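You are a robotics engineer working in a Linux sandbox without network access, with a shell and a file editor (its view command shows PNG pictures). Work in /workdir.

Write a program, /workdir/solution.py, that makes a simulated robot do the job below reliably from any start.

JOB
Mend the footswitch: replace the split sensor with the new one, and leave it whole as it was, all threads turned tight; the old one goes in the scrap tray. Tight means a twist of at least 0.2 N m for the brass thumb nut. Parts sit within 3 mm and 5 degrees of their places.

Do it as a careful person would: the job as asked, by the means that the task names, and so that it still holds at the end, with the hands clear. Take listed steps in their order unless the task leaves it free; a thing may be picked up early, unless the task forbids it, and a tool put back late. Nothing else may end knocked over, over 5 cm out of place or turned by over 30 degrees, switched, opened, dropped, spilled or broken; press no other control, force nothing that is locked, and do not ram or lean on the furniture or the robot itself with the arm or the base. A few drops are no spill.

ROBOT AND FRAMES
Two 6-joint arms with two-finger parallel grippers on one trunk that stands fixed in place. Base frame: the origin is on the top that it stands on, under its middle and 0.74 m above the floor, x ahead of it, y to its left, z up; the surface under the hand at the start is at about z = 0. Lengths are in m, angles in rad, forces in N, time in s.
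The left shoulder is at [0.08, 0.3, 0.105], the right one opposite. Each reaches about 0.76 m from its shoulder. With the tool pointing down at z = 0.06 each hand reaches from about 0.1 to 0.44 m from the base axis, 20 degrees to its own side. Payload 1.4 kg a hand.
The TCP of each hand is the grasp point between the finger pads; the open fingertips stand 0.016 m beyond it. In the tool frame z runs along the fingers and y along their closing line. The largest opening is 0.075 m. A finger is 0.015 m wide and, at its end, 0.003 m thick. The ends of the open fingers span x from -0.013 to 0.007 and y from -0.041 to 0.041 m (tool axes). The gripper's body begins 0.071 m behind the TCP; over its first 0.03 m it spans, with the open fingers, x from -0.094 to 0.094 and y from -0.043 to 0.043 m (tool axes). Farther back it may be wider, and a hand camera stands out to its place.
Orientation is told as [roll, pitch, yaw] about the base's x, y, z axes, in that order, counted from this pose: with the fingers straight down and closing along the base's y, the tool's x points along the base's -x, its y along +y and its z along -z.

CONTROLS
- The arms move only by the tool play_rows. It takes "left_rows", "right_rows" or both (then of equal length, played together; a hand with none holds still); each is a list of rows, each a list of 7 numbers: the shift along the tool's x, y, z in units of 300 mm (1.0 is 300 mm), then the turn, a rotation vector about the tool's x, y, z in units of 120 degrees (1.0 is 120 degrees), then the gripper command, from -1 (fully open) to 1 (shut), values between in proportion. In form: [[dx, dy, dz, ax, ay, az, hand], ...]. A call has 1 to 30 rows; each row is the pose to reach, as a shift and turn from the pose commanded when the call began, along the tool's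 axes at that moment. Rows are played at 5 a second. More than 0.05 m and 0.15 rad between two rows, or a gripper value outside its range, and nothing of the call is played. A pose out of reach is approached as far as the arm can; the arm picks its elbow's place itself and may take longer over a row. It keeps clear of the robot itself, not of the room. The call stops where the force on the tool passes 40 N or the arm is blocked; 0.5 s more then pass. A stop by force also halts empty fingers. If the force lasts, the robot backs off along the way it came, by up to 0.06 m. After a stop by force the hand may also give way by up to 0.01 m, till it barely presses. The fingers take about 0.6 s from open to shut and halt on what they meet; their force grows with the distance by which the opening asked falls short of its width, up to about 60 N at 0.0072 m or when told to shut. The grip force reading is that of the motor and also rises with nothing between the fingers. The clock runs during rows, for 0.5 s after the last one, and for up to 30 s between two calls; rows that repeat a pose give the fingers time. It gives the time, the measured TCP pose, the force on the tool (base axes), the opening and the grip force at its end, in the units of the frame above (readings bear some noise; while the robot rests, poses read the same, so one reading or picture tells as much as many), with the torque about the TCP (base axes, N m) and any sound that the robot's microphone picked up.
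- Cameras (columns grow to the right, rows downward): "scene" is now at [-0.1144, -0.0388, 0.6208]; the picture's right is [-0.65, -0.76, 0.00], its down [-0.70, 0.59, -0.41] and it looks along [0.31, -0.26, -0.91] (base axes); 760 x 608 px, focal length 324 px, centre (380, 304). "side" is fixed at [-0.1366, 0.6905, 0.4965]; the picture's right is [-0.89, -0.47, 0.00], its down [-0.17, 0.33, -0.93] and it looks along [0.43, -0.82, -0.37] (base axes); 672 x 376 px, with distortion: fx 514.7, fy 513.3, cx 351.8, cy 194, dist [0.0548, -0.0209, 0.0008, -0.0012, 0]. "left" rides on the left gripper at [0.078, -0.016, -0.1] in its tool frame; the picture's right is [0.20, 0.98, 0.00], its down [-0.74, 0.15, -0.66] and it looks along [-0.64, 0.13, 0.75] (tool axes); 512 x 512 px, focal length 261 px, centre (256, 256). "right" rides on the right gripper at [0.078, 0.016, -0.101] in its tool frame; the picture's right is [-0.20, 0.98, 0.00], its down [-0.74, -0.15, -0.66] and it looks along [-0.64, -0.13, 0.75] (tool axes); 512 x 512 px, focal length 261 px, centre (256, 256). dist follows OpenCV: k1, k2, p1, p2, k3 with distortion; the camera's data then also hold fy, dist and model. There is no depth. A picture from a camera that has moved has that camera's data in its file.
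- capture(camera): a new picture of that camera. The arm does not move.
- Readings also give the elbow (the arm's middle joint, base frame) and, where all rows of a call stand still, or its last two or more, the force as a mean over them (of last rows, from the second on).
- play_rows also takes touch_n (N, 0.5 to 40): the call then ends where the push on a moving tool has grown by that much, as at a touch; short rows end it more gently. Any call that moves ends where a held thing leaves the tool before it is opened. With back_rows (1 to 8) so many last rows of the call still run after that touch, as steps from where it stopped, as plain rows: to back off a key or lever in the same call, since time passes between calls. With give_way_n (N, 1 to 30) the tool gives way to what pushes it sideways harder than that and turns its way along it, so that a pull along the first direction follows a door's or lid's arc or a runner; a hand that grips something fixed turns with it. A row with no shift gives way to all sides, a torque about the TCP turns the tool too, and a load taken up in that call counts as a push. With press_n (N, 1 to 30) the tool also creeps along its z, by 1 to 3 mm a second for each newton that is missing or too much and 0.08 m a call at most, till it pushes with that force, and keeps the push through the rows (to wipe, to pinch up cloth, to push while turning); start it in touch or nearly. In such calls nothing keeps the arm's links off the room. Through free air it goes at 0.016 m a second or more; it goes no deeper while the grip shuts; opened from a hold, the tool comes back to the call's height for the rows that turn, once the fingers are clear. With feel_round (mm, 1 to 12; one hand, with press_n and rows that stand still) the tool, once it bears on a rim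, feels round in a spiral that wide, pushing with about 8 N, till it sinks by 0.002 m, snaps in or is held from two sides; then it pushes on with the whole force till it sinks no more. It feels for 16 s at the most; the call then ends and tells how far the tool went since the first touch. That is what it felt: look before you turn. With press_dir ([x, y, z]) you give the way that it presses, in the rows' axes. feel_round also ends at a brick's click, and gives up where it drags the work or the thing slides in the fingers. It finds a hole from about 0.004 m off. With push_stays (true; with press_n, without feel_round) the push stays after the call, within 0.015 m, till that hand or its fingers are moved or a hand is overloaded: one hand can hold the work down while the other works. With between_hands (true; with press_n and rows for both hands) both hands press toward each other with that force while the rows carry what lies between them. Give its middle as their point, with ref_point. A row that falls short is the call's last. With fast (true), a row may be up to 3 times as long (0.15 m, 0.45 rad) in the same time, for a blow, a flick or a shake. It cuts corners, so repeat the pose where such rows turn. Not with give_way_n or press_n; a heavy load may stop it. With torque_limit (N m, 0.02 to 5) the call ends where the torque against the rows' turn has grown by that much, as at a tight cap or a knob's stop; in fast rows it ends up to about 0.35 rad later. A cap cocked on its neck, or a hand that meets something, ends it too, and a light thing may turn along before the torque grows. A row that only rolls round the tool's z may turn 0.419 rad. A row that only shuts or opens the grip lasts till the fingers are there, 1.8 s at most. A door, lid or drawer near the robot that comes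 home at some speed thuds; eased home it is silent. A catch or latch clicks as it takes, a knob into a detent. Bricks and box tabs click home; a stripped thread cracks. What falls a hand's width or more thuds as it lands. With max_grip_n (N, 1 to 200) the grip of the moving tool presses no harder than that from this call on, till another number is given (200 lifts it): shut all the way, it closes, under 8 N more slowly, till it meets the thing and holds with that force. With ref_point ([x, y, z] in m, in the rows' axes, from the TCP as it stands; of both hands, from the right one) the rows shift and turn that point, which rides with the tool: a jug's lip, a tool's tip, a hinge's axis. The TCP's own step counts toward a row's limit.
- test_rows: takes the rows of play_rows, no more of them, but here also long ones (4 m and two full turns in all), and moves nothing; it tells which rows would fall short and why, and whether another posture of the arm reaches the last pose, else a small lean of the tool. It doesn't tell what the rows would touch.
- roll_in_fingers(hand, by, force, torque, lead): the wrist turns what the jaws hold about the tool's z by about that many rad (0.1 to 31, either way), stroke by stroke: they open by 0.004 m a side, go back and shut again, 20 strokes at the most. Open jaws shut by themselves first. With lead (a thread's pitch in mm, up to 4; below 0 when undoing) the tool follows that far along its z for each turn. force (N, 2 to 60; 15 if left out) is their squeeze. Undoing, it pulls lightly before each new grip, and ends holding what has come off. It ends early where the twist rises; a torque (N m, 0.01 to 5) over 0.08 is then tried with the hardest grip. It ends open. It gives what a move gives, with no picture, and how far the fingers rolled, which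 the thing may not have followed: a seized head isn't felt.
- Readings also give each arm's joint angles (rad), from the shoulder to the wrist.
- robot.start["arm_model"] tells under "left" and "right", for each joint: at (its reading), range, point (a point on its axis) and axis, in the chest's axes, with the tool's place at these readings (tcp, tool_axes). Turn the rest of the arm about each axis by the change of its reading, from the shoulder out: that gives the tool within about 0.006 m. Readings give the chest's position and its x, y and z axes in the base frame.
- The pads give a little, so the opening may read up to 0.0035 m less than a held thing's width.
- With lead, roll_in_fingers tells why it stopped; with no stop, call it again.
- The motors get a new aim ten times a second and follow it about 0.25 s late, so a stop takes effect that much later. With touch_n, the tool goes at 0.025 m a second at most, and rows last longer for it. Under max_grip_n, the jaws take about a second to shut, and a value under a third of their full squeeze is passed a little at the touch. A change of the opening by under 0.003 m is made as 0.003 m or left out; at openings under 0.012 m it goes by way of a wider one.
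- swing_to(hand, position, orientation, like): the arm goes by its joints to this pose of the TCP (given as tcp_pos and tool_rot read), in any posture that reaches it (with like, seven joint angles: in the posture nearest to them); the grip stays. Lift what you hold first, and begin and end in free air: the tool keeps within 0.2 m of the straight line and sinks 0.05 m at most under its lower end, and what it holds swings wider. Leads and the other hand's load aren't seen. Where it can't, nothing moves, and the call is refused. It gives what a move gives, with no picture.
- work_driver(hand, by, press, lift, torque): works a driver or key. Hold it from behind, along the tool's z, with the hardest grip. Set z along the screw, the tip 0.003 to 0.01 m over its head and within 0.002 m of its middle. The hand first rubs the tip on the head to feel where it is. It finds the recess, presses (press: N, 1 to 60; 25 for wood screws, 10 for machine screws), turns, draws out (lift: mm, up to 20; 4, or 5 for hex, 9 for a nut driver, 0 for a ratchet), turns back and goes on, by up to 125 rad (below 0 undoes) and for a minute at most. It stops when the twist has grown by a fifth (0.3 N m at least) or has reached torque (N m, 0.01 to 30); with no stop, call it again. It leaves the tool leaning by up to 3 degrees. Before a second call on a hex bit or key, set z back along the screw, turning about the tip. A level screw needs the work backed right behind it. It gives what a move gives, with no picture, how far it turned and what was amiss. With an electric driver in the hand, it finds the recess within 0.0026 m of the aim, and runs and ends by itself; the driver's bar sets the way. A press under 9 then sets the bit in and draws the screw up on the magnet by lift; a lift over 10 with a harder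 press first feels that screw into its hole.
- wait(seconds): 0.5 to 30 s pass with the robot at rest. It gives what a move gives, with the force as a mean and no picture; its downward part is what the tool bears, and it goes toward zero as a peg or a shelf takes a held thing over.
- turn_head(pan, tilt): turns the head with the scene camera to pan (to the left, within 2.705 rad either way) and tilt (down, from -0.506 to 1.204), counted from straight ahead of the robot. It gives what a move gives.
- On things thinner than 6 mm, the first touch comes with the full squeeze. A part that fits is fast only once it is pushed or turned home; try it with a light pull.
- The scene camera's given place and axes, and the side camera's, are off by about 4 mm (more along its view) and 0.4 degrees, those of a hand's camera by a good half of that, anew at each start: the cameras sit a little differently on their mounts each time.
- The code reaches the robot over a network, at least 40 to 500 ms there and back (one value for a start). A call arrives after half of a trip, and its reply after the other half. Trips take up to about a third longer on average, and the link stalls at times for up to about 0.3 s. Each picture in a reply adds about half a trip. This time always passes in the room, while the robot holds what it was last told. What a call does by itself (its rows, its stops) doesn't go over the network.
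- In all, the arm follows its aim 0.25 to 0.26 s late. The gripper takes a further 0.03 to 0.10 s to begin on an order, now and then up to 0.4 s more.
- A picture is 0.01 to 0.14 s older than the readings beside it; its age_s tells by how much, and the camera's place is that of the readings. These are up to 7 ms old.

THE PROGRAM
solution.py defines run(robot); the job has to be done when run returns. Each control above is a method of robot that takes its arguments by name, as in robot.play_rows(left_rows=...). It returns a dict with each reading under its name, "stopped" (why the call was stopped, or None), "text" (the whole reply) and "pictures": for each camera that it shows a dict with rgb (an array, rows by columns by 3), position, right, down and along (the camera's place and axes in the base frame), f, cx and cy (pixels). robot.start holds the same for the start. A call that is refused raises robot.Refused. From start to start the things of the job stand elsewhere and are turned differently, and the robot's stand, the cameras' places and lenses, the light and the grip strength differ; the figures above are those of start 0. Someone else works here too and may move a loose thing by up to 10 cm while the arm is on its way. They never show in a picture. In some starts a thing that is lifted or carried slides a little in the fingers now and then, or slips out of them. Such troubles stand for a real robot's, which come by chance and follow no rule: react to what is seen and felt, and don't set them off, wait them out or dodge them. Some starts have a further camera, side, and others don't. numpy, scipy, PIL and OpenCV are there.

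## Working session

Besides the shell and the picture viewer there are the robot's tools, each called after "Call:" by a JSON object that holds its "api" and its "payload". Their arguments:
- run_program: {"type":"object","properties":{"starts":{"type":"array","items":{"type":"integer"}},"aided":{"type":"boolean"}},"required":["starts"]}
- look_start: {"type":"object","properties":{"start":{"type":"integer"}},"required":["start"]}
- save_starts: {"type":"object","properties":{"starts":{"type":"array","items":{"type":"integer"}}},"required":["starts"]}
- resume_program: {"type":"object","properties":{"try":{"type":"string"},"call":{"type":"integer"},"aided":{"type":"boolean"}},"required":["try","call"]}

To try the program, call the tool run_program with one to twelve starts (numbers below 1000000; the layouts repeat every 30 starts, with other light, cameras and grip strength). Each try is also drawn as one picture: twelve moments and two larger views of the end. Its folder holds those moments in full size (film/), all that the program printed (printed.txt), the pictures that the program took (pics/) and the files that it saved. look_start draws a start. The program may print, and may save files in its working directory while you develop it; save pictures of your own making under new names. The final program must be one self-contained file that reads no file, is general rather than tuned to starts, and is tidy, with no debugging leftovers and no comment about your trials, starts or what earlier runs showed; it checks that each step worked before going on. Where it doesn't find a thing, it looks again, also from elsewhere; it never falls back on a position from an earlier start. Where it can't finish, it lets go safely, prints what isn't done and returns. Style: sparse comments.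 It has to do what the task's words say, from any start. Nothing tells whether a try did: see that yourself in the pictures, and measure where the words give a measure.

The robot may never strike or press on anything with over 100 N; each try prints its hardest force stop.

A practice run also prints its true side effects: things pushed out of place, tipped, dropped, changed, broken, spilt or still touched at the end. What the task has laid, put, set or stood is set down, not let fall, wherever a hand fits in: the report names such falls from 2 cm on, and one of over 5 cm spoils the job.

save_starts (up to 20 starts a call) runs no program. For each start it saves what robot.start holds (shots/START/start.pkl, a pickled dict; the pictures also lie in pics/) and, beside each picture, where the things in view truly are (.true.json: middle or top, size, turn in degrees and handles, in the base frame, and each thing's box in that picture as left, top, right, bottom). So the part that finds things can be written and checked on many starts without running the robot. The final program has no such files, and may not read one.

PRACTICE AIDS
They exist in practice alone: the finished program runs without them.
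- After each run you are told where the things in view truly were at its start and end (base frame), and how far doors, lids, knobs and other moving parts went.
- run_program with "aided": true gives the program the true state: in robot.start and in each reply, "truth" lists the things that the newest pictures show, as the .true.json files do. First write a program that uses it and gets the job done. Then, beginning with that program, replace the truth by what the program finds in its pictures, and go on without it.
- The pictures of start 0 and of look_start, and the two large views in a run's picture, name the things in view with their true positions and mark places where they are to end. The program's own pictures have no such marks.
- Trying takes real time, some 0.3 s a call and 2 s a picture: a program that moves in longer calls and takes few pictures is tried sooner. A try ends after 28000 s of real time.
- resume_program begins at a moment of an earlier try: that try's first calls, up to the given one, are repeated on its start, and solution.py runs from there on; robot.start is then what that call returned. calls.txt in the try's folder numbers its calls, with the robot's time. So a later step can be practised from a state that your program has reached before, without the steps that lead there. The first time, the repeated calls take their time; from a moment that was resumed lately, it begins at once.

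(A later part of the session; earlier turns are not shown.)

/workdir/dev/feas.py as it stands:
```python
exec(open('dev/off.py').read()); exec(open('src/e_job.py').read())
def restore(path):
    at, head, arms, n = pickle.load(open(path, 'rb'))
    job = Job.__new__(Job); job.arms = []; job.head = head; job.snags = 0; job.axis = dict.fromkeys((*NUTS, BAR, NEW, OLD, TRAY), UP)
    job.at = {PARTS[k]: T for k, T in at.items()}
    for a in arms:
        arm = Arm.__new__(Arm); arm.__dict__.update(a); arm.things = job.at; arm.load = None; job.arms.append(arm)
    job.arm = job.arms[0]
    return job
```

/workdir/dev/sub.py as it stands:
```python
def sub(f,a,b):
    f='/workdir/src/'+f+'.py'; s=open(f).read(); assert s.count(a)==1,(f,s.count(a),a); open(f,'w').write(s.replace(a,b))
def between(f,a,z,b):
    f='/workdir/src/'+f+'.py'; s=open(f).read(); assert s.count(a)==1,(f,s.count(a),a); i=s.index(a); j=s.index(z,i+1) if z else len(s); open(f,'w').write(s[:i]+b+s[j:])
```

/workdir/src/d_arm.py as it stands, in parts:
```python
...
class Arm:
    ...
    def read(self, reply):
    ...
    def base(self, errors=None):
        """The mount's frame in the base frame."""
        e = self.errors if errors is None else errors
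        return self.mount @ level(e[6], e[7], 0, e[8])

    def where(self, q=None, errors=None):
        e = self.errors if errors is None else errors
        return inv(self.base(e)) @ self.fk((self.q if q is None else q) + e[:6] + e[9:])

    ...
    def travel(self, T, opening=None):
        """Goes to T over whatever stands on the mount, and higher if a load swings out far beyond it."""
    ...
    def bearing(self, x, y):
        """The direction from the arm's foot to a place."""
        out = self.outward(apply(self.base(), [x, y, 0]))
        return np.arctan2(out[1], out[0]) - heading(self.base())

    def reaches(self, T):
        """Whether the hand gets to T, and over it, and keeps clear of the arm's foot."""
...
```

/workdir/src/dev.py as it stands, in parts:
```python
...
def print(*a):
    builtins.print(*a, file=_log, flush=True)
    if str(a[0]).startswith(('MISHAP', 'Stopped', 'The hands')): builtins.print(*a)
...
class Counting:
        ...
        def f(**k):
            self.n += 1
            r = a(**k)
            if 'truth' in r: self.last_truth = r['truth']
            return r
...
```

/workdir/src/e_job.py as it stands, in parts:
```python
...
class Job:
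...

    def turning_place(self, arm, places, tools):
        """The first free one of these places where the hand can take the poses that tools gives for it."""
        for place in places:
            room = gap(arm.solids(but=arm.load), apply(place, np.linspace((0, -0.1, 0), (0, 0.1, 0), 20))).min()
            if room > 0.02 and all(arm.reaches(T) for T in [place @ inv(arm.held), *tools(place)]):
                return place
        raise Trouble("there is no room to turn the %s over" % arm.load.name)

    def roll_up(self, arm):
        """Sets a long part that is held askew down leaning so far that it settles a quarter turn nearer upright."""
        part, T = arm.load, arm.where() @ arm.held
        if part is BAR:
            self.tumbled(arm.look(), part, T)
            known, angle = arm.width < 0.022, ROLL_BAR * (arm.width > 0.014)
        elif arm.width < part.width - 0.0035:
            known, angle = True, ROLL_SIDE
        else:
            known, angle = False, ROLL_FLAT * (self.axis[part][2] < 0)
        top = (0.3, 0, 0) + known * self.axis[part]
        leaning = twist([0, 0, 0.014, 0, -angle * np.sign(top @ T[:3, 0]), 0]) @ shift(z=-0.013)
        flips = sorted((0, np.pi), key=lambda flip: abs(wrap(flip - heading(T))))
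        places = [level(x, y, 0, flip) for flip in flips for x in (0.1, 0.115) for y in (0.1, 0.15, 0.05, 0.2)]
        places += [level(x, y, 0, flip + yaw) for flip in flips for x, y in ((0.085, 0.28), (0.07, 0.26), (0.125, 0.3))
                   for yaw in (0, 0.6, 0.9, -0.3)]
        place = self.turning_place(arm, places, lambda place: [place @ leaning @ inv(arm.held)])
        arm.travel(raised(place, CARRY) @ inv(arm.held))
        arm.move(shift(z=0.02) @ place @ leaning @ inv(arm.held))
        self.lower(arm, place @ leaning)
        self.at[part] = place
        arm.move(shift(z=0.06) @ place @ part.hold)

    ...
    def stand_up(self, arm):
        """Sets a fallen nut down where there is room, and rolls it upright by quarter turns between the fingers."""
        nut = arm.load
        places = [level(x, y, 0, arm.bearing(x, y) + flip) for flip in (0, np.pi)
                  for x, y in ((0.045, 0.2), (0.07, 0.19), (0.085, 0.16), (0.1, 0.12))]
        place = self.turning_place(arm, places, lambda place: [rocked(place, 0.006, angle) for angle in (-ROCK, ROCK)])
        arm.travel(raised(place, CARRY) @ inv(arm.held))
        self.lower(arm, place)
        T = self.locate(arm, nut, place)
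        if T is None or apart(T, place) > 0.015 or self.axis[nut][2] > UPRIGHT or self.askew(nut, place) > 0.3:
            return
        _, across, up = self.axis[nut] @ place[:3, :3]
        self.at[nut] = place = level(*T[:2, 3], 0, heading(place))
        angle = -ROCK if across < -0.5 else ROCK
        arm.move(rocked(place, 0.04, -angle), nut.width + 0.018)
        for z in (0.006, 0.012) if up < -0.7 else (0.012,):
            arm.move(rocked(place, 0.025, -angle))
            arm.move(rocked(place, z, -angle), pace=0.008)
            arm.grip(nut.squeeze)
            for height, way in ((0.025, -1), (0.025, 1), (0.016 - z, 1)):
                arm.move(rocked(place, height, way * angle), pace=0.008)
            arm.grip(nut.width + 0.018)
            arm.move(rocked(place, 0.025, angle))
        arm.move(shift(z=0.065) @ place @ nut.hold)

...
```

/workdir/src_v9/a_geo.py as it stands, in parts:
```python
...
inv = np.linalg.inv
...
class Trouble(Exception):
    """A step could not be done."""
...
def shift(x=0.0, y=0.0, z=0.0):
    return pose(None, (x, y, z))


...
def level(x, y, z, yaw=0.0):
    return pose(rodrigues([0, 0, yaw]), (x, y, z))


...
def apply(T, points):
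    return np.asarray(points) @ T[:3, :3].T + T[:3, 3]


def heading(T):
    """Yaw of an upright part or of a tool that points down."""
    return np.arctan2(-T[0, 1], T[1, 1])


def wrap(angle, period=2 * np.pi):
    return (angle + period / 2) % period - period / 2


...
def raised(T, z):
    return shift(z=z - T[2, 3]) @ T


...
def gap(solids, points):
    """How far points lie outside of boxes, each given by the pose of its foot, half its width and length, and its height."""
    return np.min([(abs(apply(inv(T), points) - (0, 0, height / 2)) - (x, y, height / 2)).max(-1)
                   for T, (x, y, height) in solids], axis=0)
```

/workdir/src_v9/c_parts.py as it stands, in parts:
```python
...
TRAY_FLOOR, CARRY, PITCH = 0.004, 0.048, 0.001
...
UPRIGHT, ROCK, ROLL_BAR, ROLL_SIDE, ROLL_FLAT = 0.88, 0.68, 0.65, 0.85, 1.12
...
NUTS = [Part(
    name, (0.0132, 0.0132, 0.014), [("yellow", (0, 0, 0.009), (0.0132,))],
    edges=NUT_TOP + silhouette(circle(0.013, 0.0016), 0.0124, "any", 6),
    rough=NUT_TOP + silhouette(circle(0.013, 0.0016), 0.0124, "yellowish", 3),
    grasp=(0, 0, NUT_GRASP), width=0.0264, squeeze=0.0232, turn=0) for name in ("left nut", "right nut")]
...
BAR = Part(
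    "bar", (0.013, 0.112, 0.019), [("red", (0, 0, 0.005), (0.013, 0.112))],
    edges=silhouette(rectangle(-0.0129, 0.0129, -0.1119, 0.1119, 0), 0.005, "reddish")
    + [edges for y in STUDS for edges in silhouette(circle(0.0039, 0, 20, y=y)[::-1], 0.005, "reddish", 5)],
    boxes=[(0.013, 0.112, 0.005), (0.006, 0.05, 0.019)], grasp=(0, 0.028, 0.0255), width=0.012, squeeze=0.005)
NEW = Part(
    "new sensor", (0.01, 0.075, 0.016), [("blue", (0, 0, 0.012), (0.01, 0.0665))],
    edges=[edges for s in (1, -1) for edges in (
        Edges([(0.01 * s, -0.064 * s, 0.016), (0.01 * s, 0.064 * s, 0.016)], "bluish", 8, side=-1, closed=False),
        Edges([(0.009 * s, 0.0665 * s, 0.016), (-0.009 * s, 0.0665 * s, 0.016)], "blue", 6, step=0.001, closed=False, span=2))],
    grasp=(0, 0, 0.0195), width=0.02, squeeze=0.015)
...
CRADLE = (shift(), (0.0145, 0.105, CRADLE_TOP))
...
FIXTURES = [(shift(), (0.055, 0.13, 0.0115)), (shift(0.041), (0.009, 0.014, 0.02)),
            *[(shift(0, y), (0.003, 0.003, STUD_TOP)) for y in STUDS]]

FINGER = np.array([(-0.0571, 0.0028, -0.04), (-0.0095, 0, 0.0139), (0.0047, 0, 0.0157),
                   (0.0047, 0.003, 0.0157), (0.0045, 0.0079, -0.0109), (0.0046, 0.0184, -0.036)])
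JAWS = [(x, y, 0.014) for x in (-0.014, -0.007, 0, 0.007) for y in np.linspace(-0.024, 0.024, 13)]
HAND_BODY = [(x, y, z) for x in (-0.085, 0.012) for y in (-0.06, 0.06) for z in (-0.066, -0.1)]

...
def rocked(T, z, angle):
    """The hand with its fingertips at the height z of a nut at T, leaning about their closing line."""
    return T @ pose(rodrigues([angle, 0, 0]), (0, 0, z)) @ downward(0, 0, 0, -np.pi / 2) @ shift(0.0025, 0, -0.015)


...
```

```bash
cd /workdir; cat > /tmp/e.py <<'EOF'
exec(open('/workdir/dev/sub.py').read())
between('e_job', "    def turning_place(", "    def roll_up(", '''    def turning_place(self, arm, places, tools):
        """The first of these places where the load, and the hand in the poses that tools gives, have most room."""
        solids = [CRADLE, *FIXTURES, *BEYOND, *arm.solids(but=arm.load)]

        def room(place):
            load = gap(solids, apply(place, arm.load.line)).min() - arm.load.size[0] - 0.008
            return min(0.008, load, *(gap(solids, apply(T, HAND_FACE)).min() for T in tools(place)))

        for place in sorted(places, key=room, reverse=True):
            if room(place) > -0.02 and all(arm.reaches(T) for T in [place @ inv(arm.held), *tools(place)]):
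                return place
        raise Trouble("there is no room to turn the %s over" % arm.load.name)

''')
sub('e_job', '''        places = [level(x, y, 0, arm.bearing(x, y) + flip) for flip in (0, np.pi)
                  for x, y in ((0.045, 0.2), (0.07, 0.19), (0.085, 0.16), (0.1, 0.12))]
''', '''        places = [level(x, y, 0, arm.bearing(x, y) + yaw) for yaw in (0, 0.15, np.pi, np.pi - 0.15)
                  for y in np.arange(0.16, 0.33, 0.02) for x in (0.02, 0.045, 0.07, 0.095, 0.115)]
''')
sub('c_parts', '''HAND_BODY = [''', '''HAND_FACE = [(x, y, -0.068) for x in np.linspace(-0.09, 0.094, 24) for y in np.linspace(-1, 1, 13) * (0.06 if x < 0.015 else 0.04)]
HAND_BODY = [''')
sub('c_parts', '''
FINGER = np''', '''# Farther out than the strip before the mount, other things may stand.
BEYOND = [(shift(0.46), (0.3, 0.6, 0.1)), (shift(0.4, -0.3), (0.3, 0.31, 0.1))]

FINGER = np''')
EOF
python3 /tmp/e.py; cat > dev/turn3.py <<'EOF'
exec(open('dev/feas.py').read())
import time
runs=['037_start104','037_start160','039_start178','040_start158','035_start163','037_start129','035_start174','035_start165','037_start108','035_start179','037_start131','040_start131','039_start113']
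src=open('src/e_job.py').read()
class Done(Exception): pass
orig=Job.turning_place
def tp(self,arm,places,tools):
    t=time.time()
    try: P=orig(self,arm,places,tools)
    except Trouble: raise Done('NONE')
    solids=[CRADLE,*FIXTURES,*arm.solids(but=arm.load)]
    g=min(gap(solids,apply(T,HAND_FACE)).min() for T in tools(P)); b=min(gap(BEYOND,apply(T,HAND_FACE)).min() for T in tools(P))
    l=gap(solids+BEYOND,apply(P,arm.load.line)).min()-arm.load.size[0]
    raise Done('(%.3f %.2f %4.0f) g%3.0f b%3.0f l%3.0f'%(*P[:2,3],np.degrees(heading(P)),g*1e3,b*1e3,l*1e3))
Job.turning_place=tp
def go(f,*a):
    try: f(*a)
    except Done as e: return str(e)
import os
for r in runs:
    out=[]
    for cp in ('undo0','baron'):
        if not os.path.exists('runs/%s/cp_%s.pkl'%(r,cp)): continue
        j=restore('runs/%s/cp_%s.pkl'%(r,cp)); arm=j.arm; arm.load=NUTS[0]; arm.held=inv(NUTS[0].hold)
        out.append(go(j.stand_up,arm))
    print(r,arm.hand[0],None if j.at[NEW] is None else 1,out)
for r in runs:
    out=[]
    for cp,part in (('undo1',BAR),('scrap',NEW),('new',BAR)):
        if not os.path.exists('runs/%s/cp_%s.pkl'%(r,cp)): continue
        for s in (1,-1):
            j=restore('runs/%s/cp_%s.pkl'%(r,cp)); arm=j.arm; arm.load=part; arm.held=inv(part.hold)
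            arm.where=lambda *a,**k: shift(0.05,0,0.05)@part.hold; arm.look=lambda: None; j.tumbled=lambda *a: None
            arm.width=0.016; j.axis[part]=np.array([s,0,0.])
            out.append(part.name[0]+go(j.roll_up,arm))
    print(r[-3:],arm.hand[0],' | '.join(out))
EOF
time python3 dev/turn3.py
```

```text
037_start104 r 1 ['(0.020 0.16   36) g  4 b 21 l 12']
037_start160 r 1 ['(0.020 0.16   47) g  9 b 11 l 17']
039_start178 r 1 ['(0.020 0.16   45) g  8 b 12 l 17']
040_start158 r 1 ['(0.020 0.30 -125) g 22 b 13 l 27', '(0.020 0.22   47) g  9 b 11 l 77']
035_start163 r 1 ['(0.045 0.22 -146) g 10 b 11 l 13', '(0.020 0.22   46) g  9 b 12 l 77']
037_start129 r 1 ['(0.045 0.22 -153) g  8 b 21 l 20', '(0.020 0.28   47) g 24 b 11 l127']
035_start174 r 1 ['(0.020 0.16   37) g  4 b 20 l 17', '(0.020 0.28   47) g 24 b 11 l127']
035_start165 l 1 ['(0.070 0.28 -169) g 18 b 19 l 32', '(0.020 0.28   22) g 16 b 39 l127']
037_start108 l None ['(0.045 0.28   21) g 16 b 16 l102']
035_start179 l 1 ['(0.045 0.32   24) g 56 b 11 l102', '(0.045 0.32   24) g 56 b 11 l102']
037_start131 l 1 ['(0.045 0.32   20) g 20 b 17 l 36', '(0.045 0.28   11) g 21 b 34 l102']
040_start131 l 1 ['(0.045 0.32   20) g 20 b 17 l 36', '(0.045 0.28   10) g 21 b 34 l102']
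039_start113 l 1 ['(0.070 0.26    5) g  5 b 21 l 24']
104 r b(0.070 0.26   34) g 19 b 56 l  3 | b(0.100 0.20  180) g 16 b 61 l 21 | n(0.085 0.28   34) g 13 b 38 l 23 | n(0.085 0.28  180) g 43 b 91 l 43
160 r b(0.085 0.28   34) g 34 b 41 l -1 | b(0.115 0.20  180) g 26 b 46 l 24
178 r b(0.085 0.28   34) g 38 b 41 l-10 | b(0.115 0.15  180) g 16 b 18 l 15 | n(0.085 0.28   34) g 13 b 38 l 23 | n(0.085 0.28  180) g 43 b 91 l 43
158 r b(0.085 0.28   34) g 26 b 41 l -1 | b(0.100 0.20  180) g 16 b 61 l 25 | n(0.085 0.28   34) g 13 b 38 l 23 | n(0.085 0.28  180) g 49 b 91 l 43 | b(0.070 0.26   34) g 30 b 56 l 14 | b(0.100 0.20  180) g 16 b 61 l 30
163 r b(0.085 0.28   34) g 26 b 41 l -1 | b(0.100 0.20  180) g 16 b 61 l 21 | n(0.085 0.28   34) g 13 b 38 l 23 | n(0.085 0.28  180) g 42 b 91 l 42 | b(0.070 0.26   34) g 19 b 56 l 14 | b(0.100 0.20  180) g 16 b 61 l 21
129 r b(0.115 0.15   -0) g 15 b 46 l 15 | b(0.100 0.20  180) g 16 b 61 l 21 | n(0.085 0.28   34) g 14 b 38 l 23 | n(0.085 0.28  180) g 42 b 91 l 43 | b(0.115 0.15   -0) g 15 b 46 l 15 | b(0.100 0.20  180) g 16 b 61 l 21
174 r b(0.085 0.28   34) g 32 b 41 l -1 | b(0.100 0.20  180) g 16 b 61 l 19 | n(0.085 0.28   34) g 13 b 38 l 23 | n(0.085 0.28  180) g 44 b 91 l 43 | b(0.070 0.26   34) g 24 b 56 l 14 | b(0.100 0.20  180) g 16 b 61 l 19
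165 l b(0.100 0.20   -0) g 24 b 61 l 21 | b(0.100 0.20  180) g 16 b 61 l 21 | n(0.085 0.28   34) g 15 b 38 l 23 | n(0.085 0.28  180) g 41 b 91 l 44 | b(0.100 0.20   -0) g 24 b 61 l 21 | b(0.100 0.20  180) g 16 b 61 l 21
108 l b(0.100 0.20   -0) g 24 b 61 l 22 | b(0.100 0.20  180) g 16 b 61 l 22 | n(0.085 0.28   34) g 13 b 38 l 23 | n(0.085 0.28  180) g 42 b 91 l 42
179 l b(0.100 0.20   -0) g 24 b 61 l 22 | b(0.100 0.20  180) g 16 b 61 l 22 | n(0.085 0.28   34) g 15 b 38 l 23 | n(0.085 0.28  180) g 42 b 91 l 42 | b(0.100 0.20   -0) g 24 b 61 l 22 | b(0.100 0.20  180) g 16 b 61 l 22
131 l b(0.125 0.30   -0) g 26 b 36 l 16 | b(0.125 0.30  180) g 26 b 36 l 16 | n(0.085 0.28   34) g 14 b 38 l 23 | n(0.085 0.28  180) g 43 b 91 l 43 | b(0.100 0.20   -0) g 24 b 61 l 21 | b(0.100 0.20  180) g 16 b 61 l 21
131 l b(0.125 0.30   -0) g 26 b 36 l 16 | b(0.125 0.30  180) g 26 b 36 l 16 | n(0.085 0.28   34) g 15 b 38 l 23 | n(0.085 0.28  180) g 42 b 91 l 44 | b(0.100 0.20   -0) g 24 b 61 l 21 | b(0.100 0.20  180) g 16 b 61 l 21
113 l b(0.115 0.15   -0) g 15 b 46 l 15 | b(0.100 0.15  180) g  8 b 18 l 15
real	0m9.966s
user	0m9.898s
sys	0m0.096s
```

```bash
cd /workdir; cat > /tmp/e.py <<'EOF'
exec(open('/workdir/dev/sub.py').read())
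between('e_job', "    def turning_place(", "    def roll_up(", '''    def turning_place(self, arm, tools):
        """A place beside the mount with room for the load, and for the hand in the poses that tools gives."""
        part, now = arm.load, heading(arm.where() @ arm.held)
        foot = (shift(*apply(inv(arm.base()), arm.points[0])[:2]), (0.06, 0.06, 0.3))
        solids = [foot, CRADLE, *FIXTURES, *BEYOND, *arm.solids(but=part)]
        flips = sorted((0, np.pi), key=lambda flip: abs(wrap(flip - now)))
        turns = (0, 0.15, -0.15, 0.4, -0.4, 0.8, -0.8, 1.2, -1.2)
        for least, flip, turn, y, x in itertools.product(
                (0.008, 0, -0.015), flips, turns, np.arange(0.16, 0.33, 0.02), (0.02, 0.045, 0.07, 0.095, 0.115)):
            place = level(x, y, 0, arm.bearing(x, y) + flip + turn)
            if (gap(solids, apply(place, part.line)).min() > part.size[0] + 0.008 + least
                    and all(gap(solids, apply(T, HAND)).min() > least for T in tools(place))
                    and all(arm.reaches(T) for T in [place @ inv(arm.held), *tools(place)])):
                return place
        raise Trouble("there is no room to turn the %s over" % part.name)

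''')
between('e_job', "        flips = sorted((0, np.pi), key=lambda flip: abs(wrap(flip - heading(T))))", "        arm.travel(raised(place, CARRY)", '''        place = self.turning_place(arm, lambda place: [place @ leaning @ inv(arm.held)])
''')
between('e_job', "        places = [level(x, y, 0, arm.bearing(x, y) + yaw) for yaw in (0, 0.15, np.pi", "        arm.travel(raised(place, CARRY)", '''        place = self.turning_place(arm, lambda place: [rocked(place, 0.006, angle) for angle in (-ROCK, ROCK)])
''')
between('c_parts', "HAND_FACE = [", "HAND_BODY = [", '''HAND = [(x, y * (0.06 if x < 0.015 else 0.04), -0.068) for x in np.linspace(-0.09, 0.094, 24) for y in np.linspace(-1, 1, 13)]
HAND += itertools.product((-0.04, 0.04), (-0.04, 0.04), (-0.12, -0.16, -0.2))
''')
EOF
python3 /tmp/e.py; sed -i 's/def tp(self,arm,places,tools)/def tp(self,arm,tools)/; s/orig(self,arm,places,tools)/orig(self,arm,tools)/; s/HAND_FACE/HAND/g; s/arm.load=NUTS\[0\]; arm.held=inv(NUTS\[0\].hold)/arm.load=NUTS[0]; arm.held=inv(NUTS[0].hold); arm.where=lambda *a,**k: shift(0.05,0,0.05)@NUTS[0].hold/' dev/turn3.py; time python3 dev/turn3.py
```

```text
037_start104 r 1 ['(0.020 0.16   36) g  4 b 21 l 12']
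037_start160 r 1 ['(0.020 0.16   47) g  9 b 11 l 17']
039_start178 r 1 ['(0.020 0.16   45) g  8 b 12 l 17']
040_start158 r 1 ['(0.020 0.30 -125) g 22 b 13 l 27', '(0.020 0.22   47) g  9 b 11 l 77']
035_start163 r 1 ['(0.045 0.20 -140) g  5 b  2 l 13', '(0.020 0.22   46) g  9 b 12 l 77']
037_start129 r 1 ['(0.045 0.22 -153) g  8 b 15 l 20', '(0.020 0.28   47) g 24 b 11 l127']
035_start174 r 1 ['(0.020 0.16   37) g  4 b 20 l 17', '(0.020 0.28   47) g 24 b 11 l127']
035_start165 l 1 ['(0.070 0.28 -169) g 18 b 19 l 32', '(0.020 0.28   22) g 16 b 39 l127']
037_start108 l None ['(0.045 0.28   21) g 16 b 16 l102']
035_start179 l 1 ['(0.045 0.32   24) g 56 b 11 l102', '(0.045 0.32   24) g 56 b 11 l102']
037_start131 l 1 ['(0.045 0.32   20) g 20 b 17 l 36', '(0.045 0.28   11) g 21 b 34 l102']
040_start131 l 1 ['(0.045 0.32   20) g 20 b 17 l 36', '(0.045 0.28   10) g 21 b 34 l102']
039_start113 l 1 ['(0.070 0.24   -0) g  4 b 30 l 43']
104 r b(0.115 0.16    5) g 15 b 41 l 23 | b(0.115 0.16 -175) g 18 b 24 l 23 | n(0.020 0.28   51) g 17 b 80 l 71 | n(0.020 0.24 -133) g  9 b 91 l 27
160 r b(0.020 0.22   56) g 10 b 89 l 27 | b(0.020 0.22 -133) g 16 b 62 l 17
178 r b(0.020 0.24   48) g 23 b 95 l 18 | b(0.020 0.24 -132) g 25 b 61 l 18 | n(0.020 0.28   52) g 18 b 80 l 71 | n(0.020 0.24 -132) g  9 b 91 l 27
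158 r b(0.020 0.32   80) g 26 b 79 l 17 | b(0.020 0.32 -100) g 26 b 23 l 17 | n(0.020 0.28   53) g 20 b 78 l 70 | n(0.020 0.24 -131) g  9 b 88 l 29 | b(0.045 0.22   44) g 14 b 73 l 25 | b(0.020 0.22 -133) g 16 b 63 l 17
163 r b(0.115 0.18    8) g 18 b 37 l 16 | b(0.115 0.16 -175) g 18 b 24 l 22 | n(0.020 0.28   53) g 18 b 78 l 70 | n(0.020 0.24 -132) g  9 b 89 l 28 | b(0.045 0.22   43) g 14 b 73 l 25 | b(0.020 0.22 -134) g 14 b 64 l 16
129 r b(0.095 0.18   17) g 13 b 48 l 20 | b(0.095 0.18 -163) g 12 b 35 l 20 | n(0.020 0.28   47) g 18 b 85 l 67 | n(0.020 0.24 -138) g  9 b 99 l 22 | b(0.070 0.20   31) g 11 b 59 l 20 | b(0.070 0.20 -149) g 15 b 42 l 20
174 r b(0.020 0.22   62) g 13 b 86 l 28 | b(0.020 0.22 -118) g 15 b 40 l 28 | n(0.020 0.28   47) g 19 b 85 l 67 | n(0.020 0.24 -138) g  9 b 99 l 22 | b(0.070 0.20   30) g 11 b 60 l 21 | b(0.070 0.20 -150) g 15 b 43 l 21
165 l b(0.115 0.22   -4) g 26 b 43 l 24 | b(0.115 0.22  176) g 23 b 41 l 24 | n(0.115 0.28    9) g 28 b 47 l 23 | n(0.115 0.28 -171) g 28 b 59 l 23 | b(0.115 0.22   -4) g 26 b 43 l 24 | b(0.115 0.22  176) g 23 b 42 l 24
108 l b(0.115 0.22   -4) g 27 b 43 l 23 | b(0.115 0.22  176) g 22 b 41 l 23 | n(0.070 0.28   57) g 13 b 23 l 17 | n(0.115 0.26  176) g 35 b 55 l 22
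179 l b(0.115 0.22   -4) g 26 b 43 l 24 | b(0.115 0.22  176) g 23 b 42 l 24 | n(0.115 0.26   14) g 20 b 39 l 17 | n(0.115 0.26  177) g 35 b 56 l 22 | b(0.115 0.22   -4) g 26 b 43 l 25 | b(0.115 0.22  176) g 23 b 42 l 25
131 l b(0.115 0.18  -12) g 24 b 36 l  9 | b(0.115 0.18  168) g 11 b 33 l  9 | n(0.115 0.26    4) g 28 b 55 l 23 | n(0.115 0.26 -176) g 31 b 60 l 23 | b(0.115 0.20   -8) g 24 b 40 l 16 | b(0.115 0.20  172) g 15 b 37 l 16
131 l b(0.115 0.18  -12) g 24 b 36 l  9 | b(0.115 0.18  168) g 11 b 33 l  9 | n(0.115 0.26    4) g 27 b 55 l 24 | n(0.115 0.26 -176) g 31 b 60 l 24 | b(0.115 0.20   -8) g 24 b 40 l 16 | b(0.115 0.20  172) g 15 b 37 l 16
113 l b(0.115 0.16   -8) g 12 b 40 l 17 | b(0.115 0.16  172) g 18 b 31 l 17
real	0m23.992s
user	0m24.095s
sys	0m0.080s
```

```bash
cd /workdir && cp -r src src_v10 && ls && wc -l src/* && cat build.sh
```

```text
__pycache__
build.sh
buildx.sh
crop.py
dev
kv.py
lg.sh
mont.py
pics
rect.py
runs
shots
solution.py
src
src_v1
src_v10
src_v2
src_v3
src_v4
src_v5
src_v6
src_v7
src_v8
src_v9
start0
summ.py
   97 src/a_geo.py
  238 src/b_edges.py
  147 src/c_parts.py
  364 src/d_arm.py
   92 src/dev.py
  748 src/e_job.py
   18 src/x1.py
   47 src/x10.py
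   25 src/x2.py
   31 src/x3.py
   57 src/x4.py
   24 src/x5.py
   41 src/x6.py
   13 src/x7.py
   26 src/x8.py
   15 src/x9.py
 1983 total
#!/bin/bash
# usage: build.sh [RUN CHECKPOINT|- -] [STOP]
cd /workdir
if [ -n "$1" ] && [ "$1" != - ]; then R="('$1','$2')"; grep "checkpoint $2 " runs/$1/log.txt; else R=None; fi
{ cat src/a_geo.py src/b_edges.py src/c_parts.py src/d_arm.py src/dev.py; echo "RESUME = $R; STOP = '$3'; DROP = '$DROP'.split()"; cat src/e_job.py; } > solution.py
python3 -m py_compile solution.py; date
```

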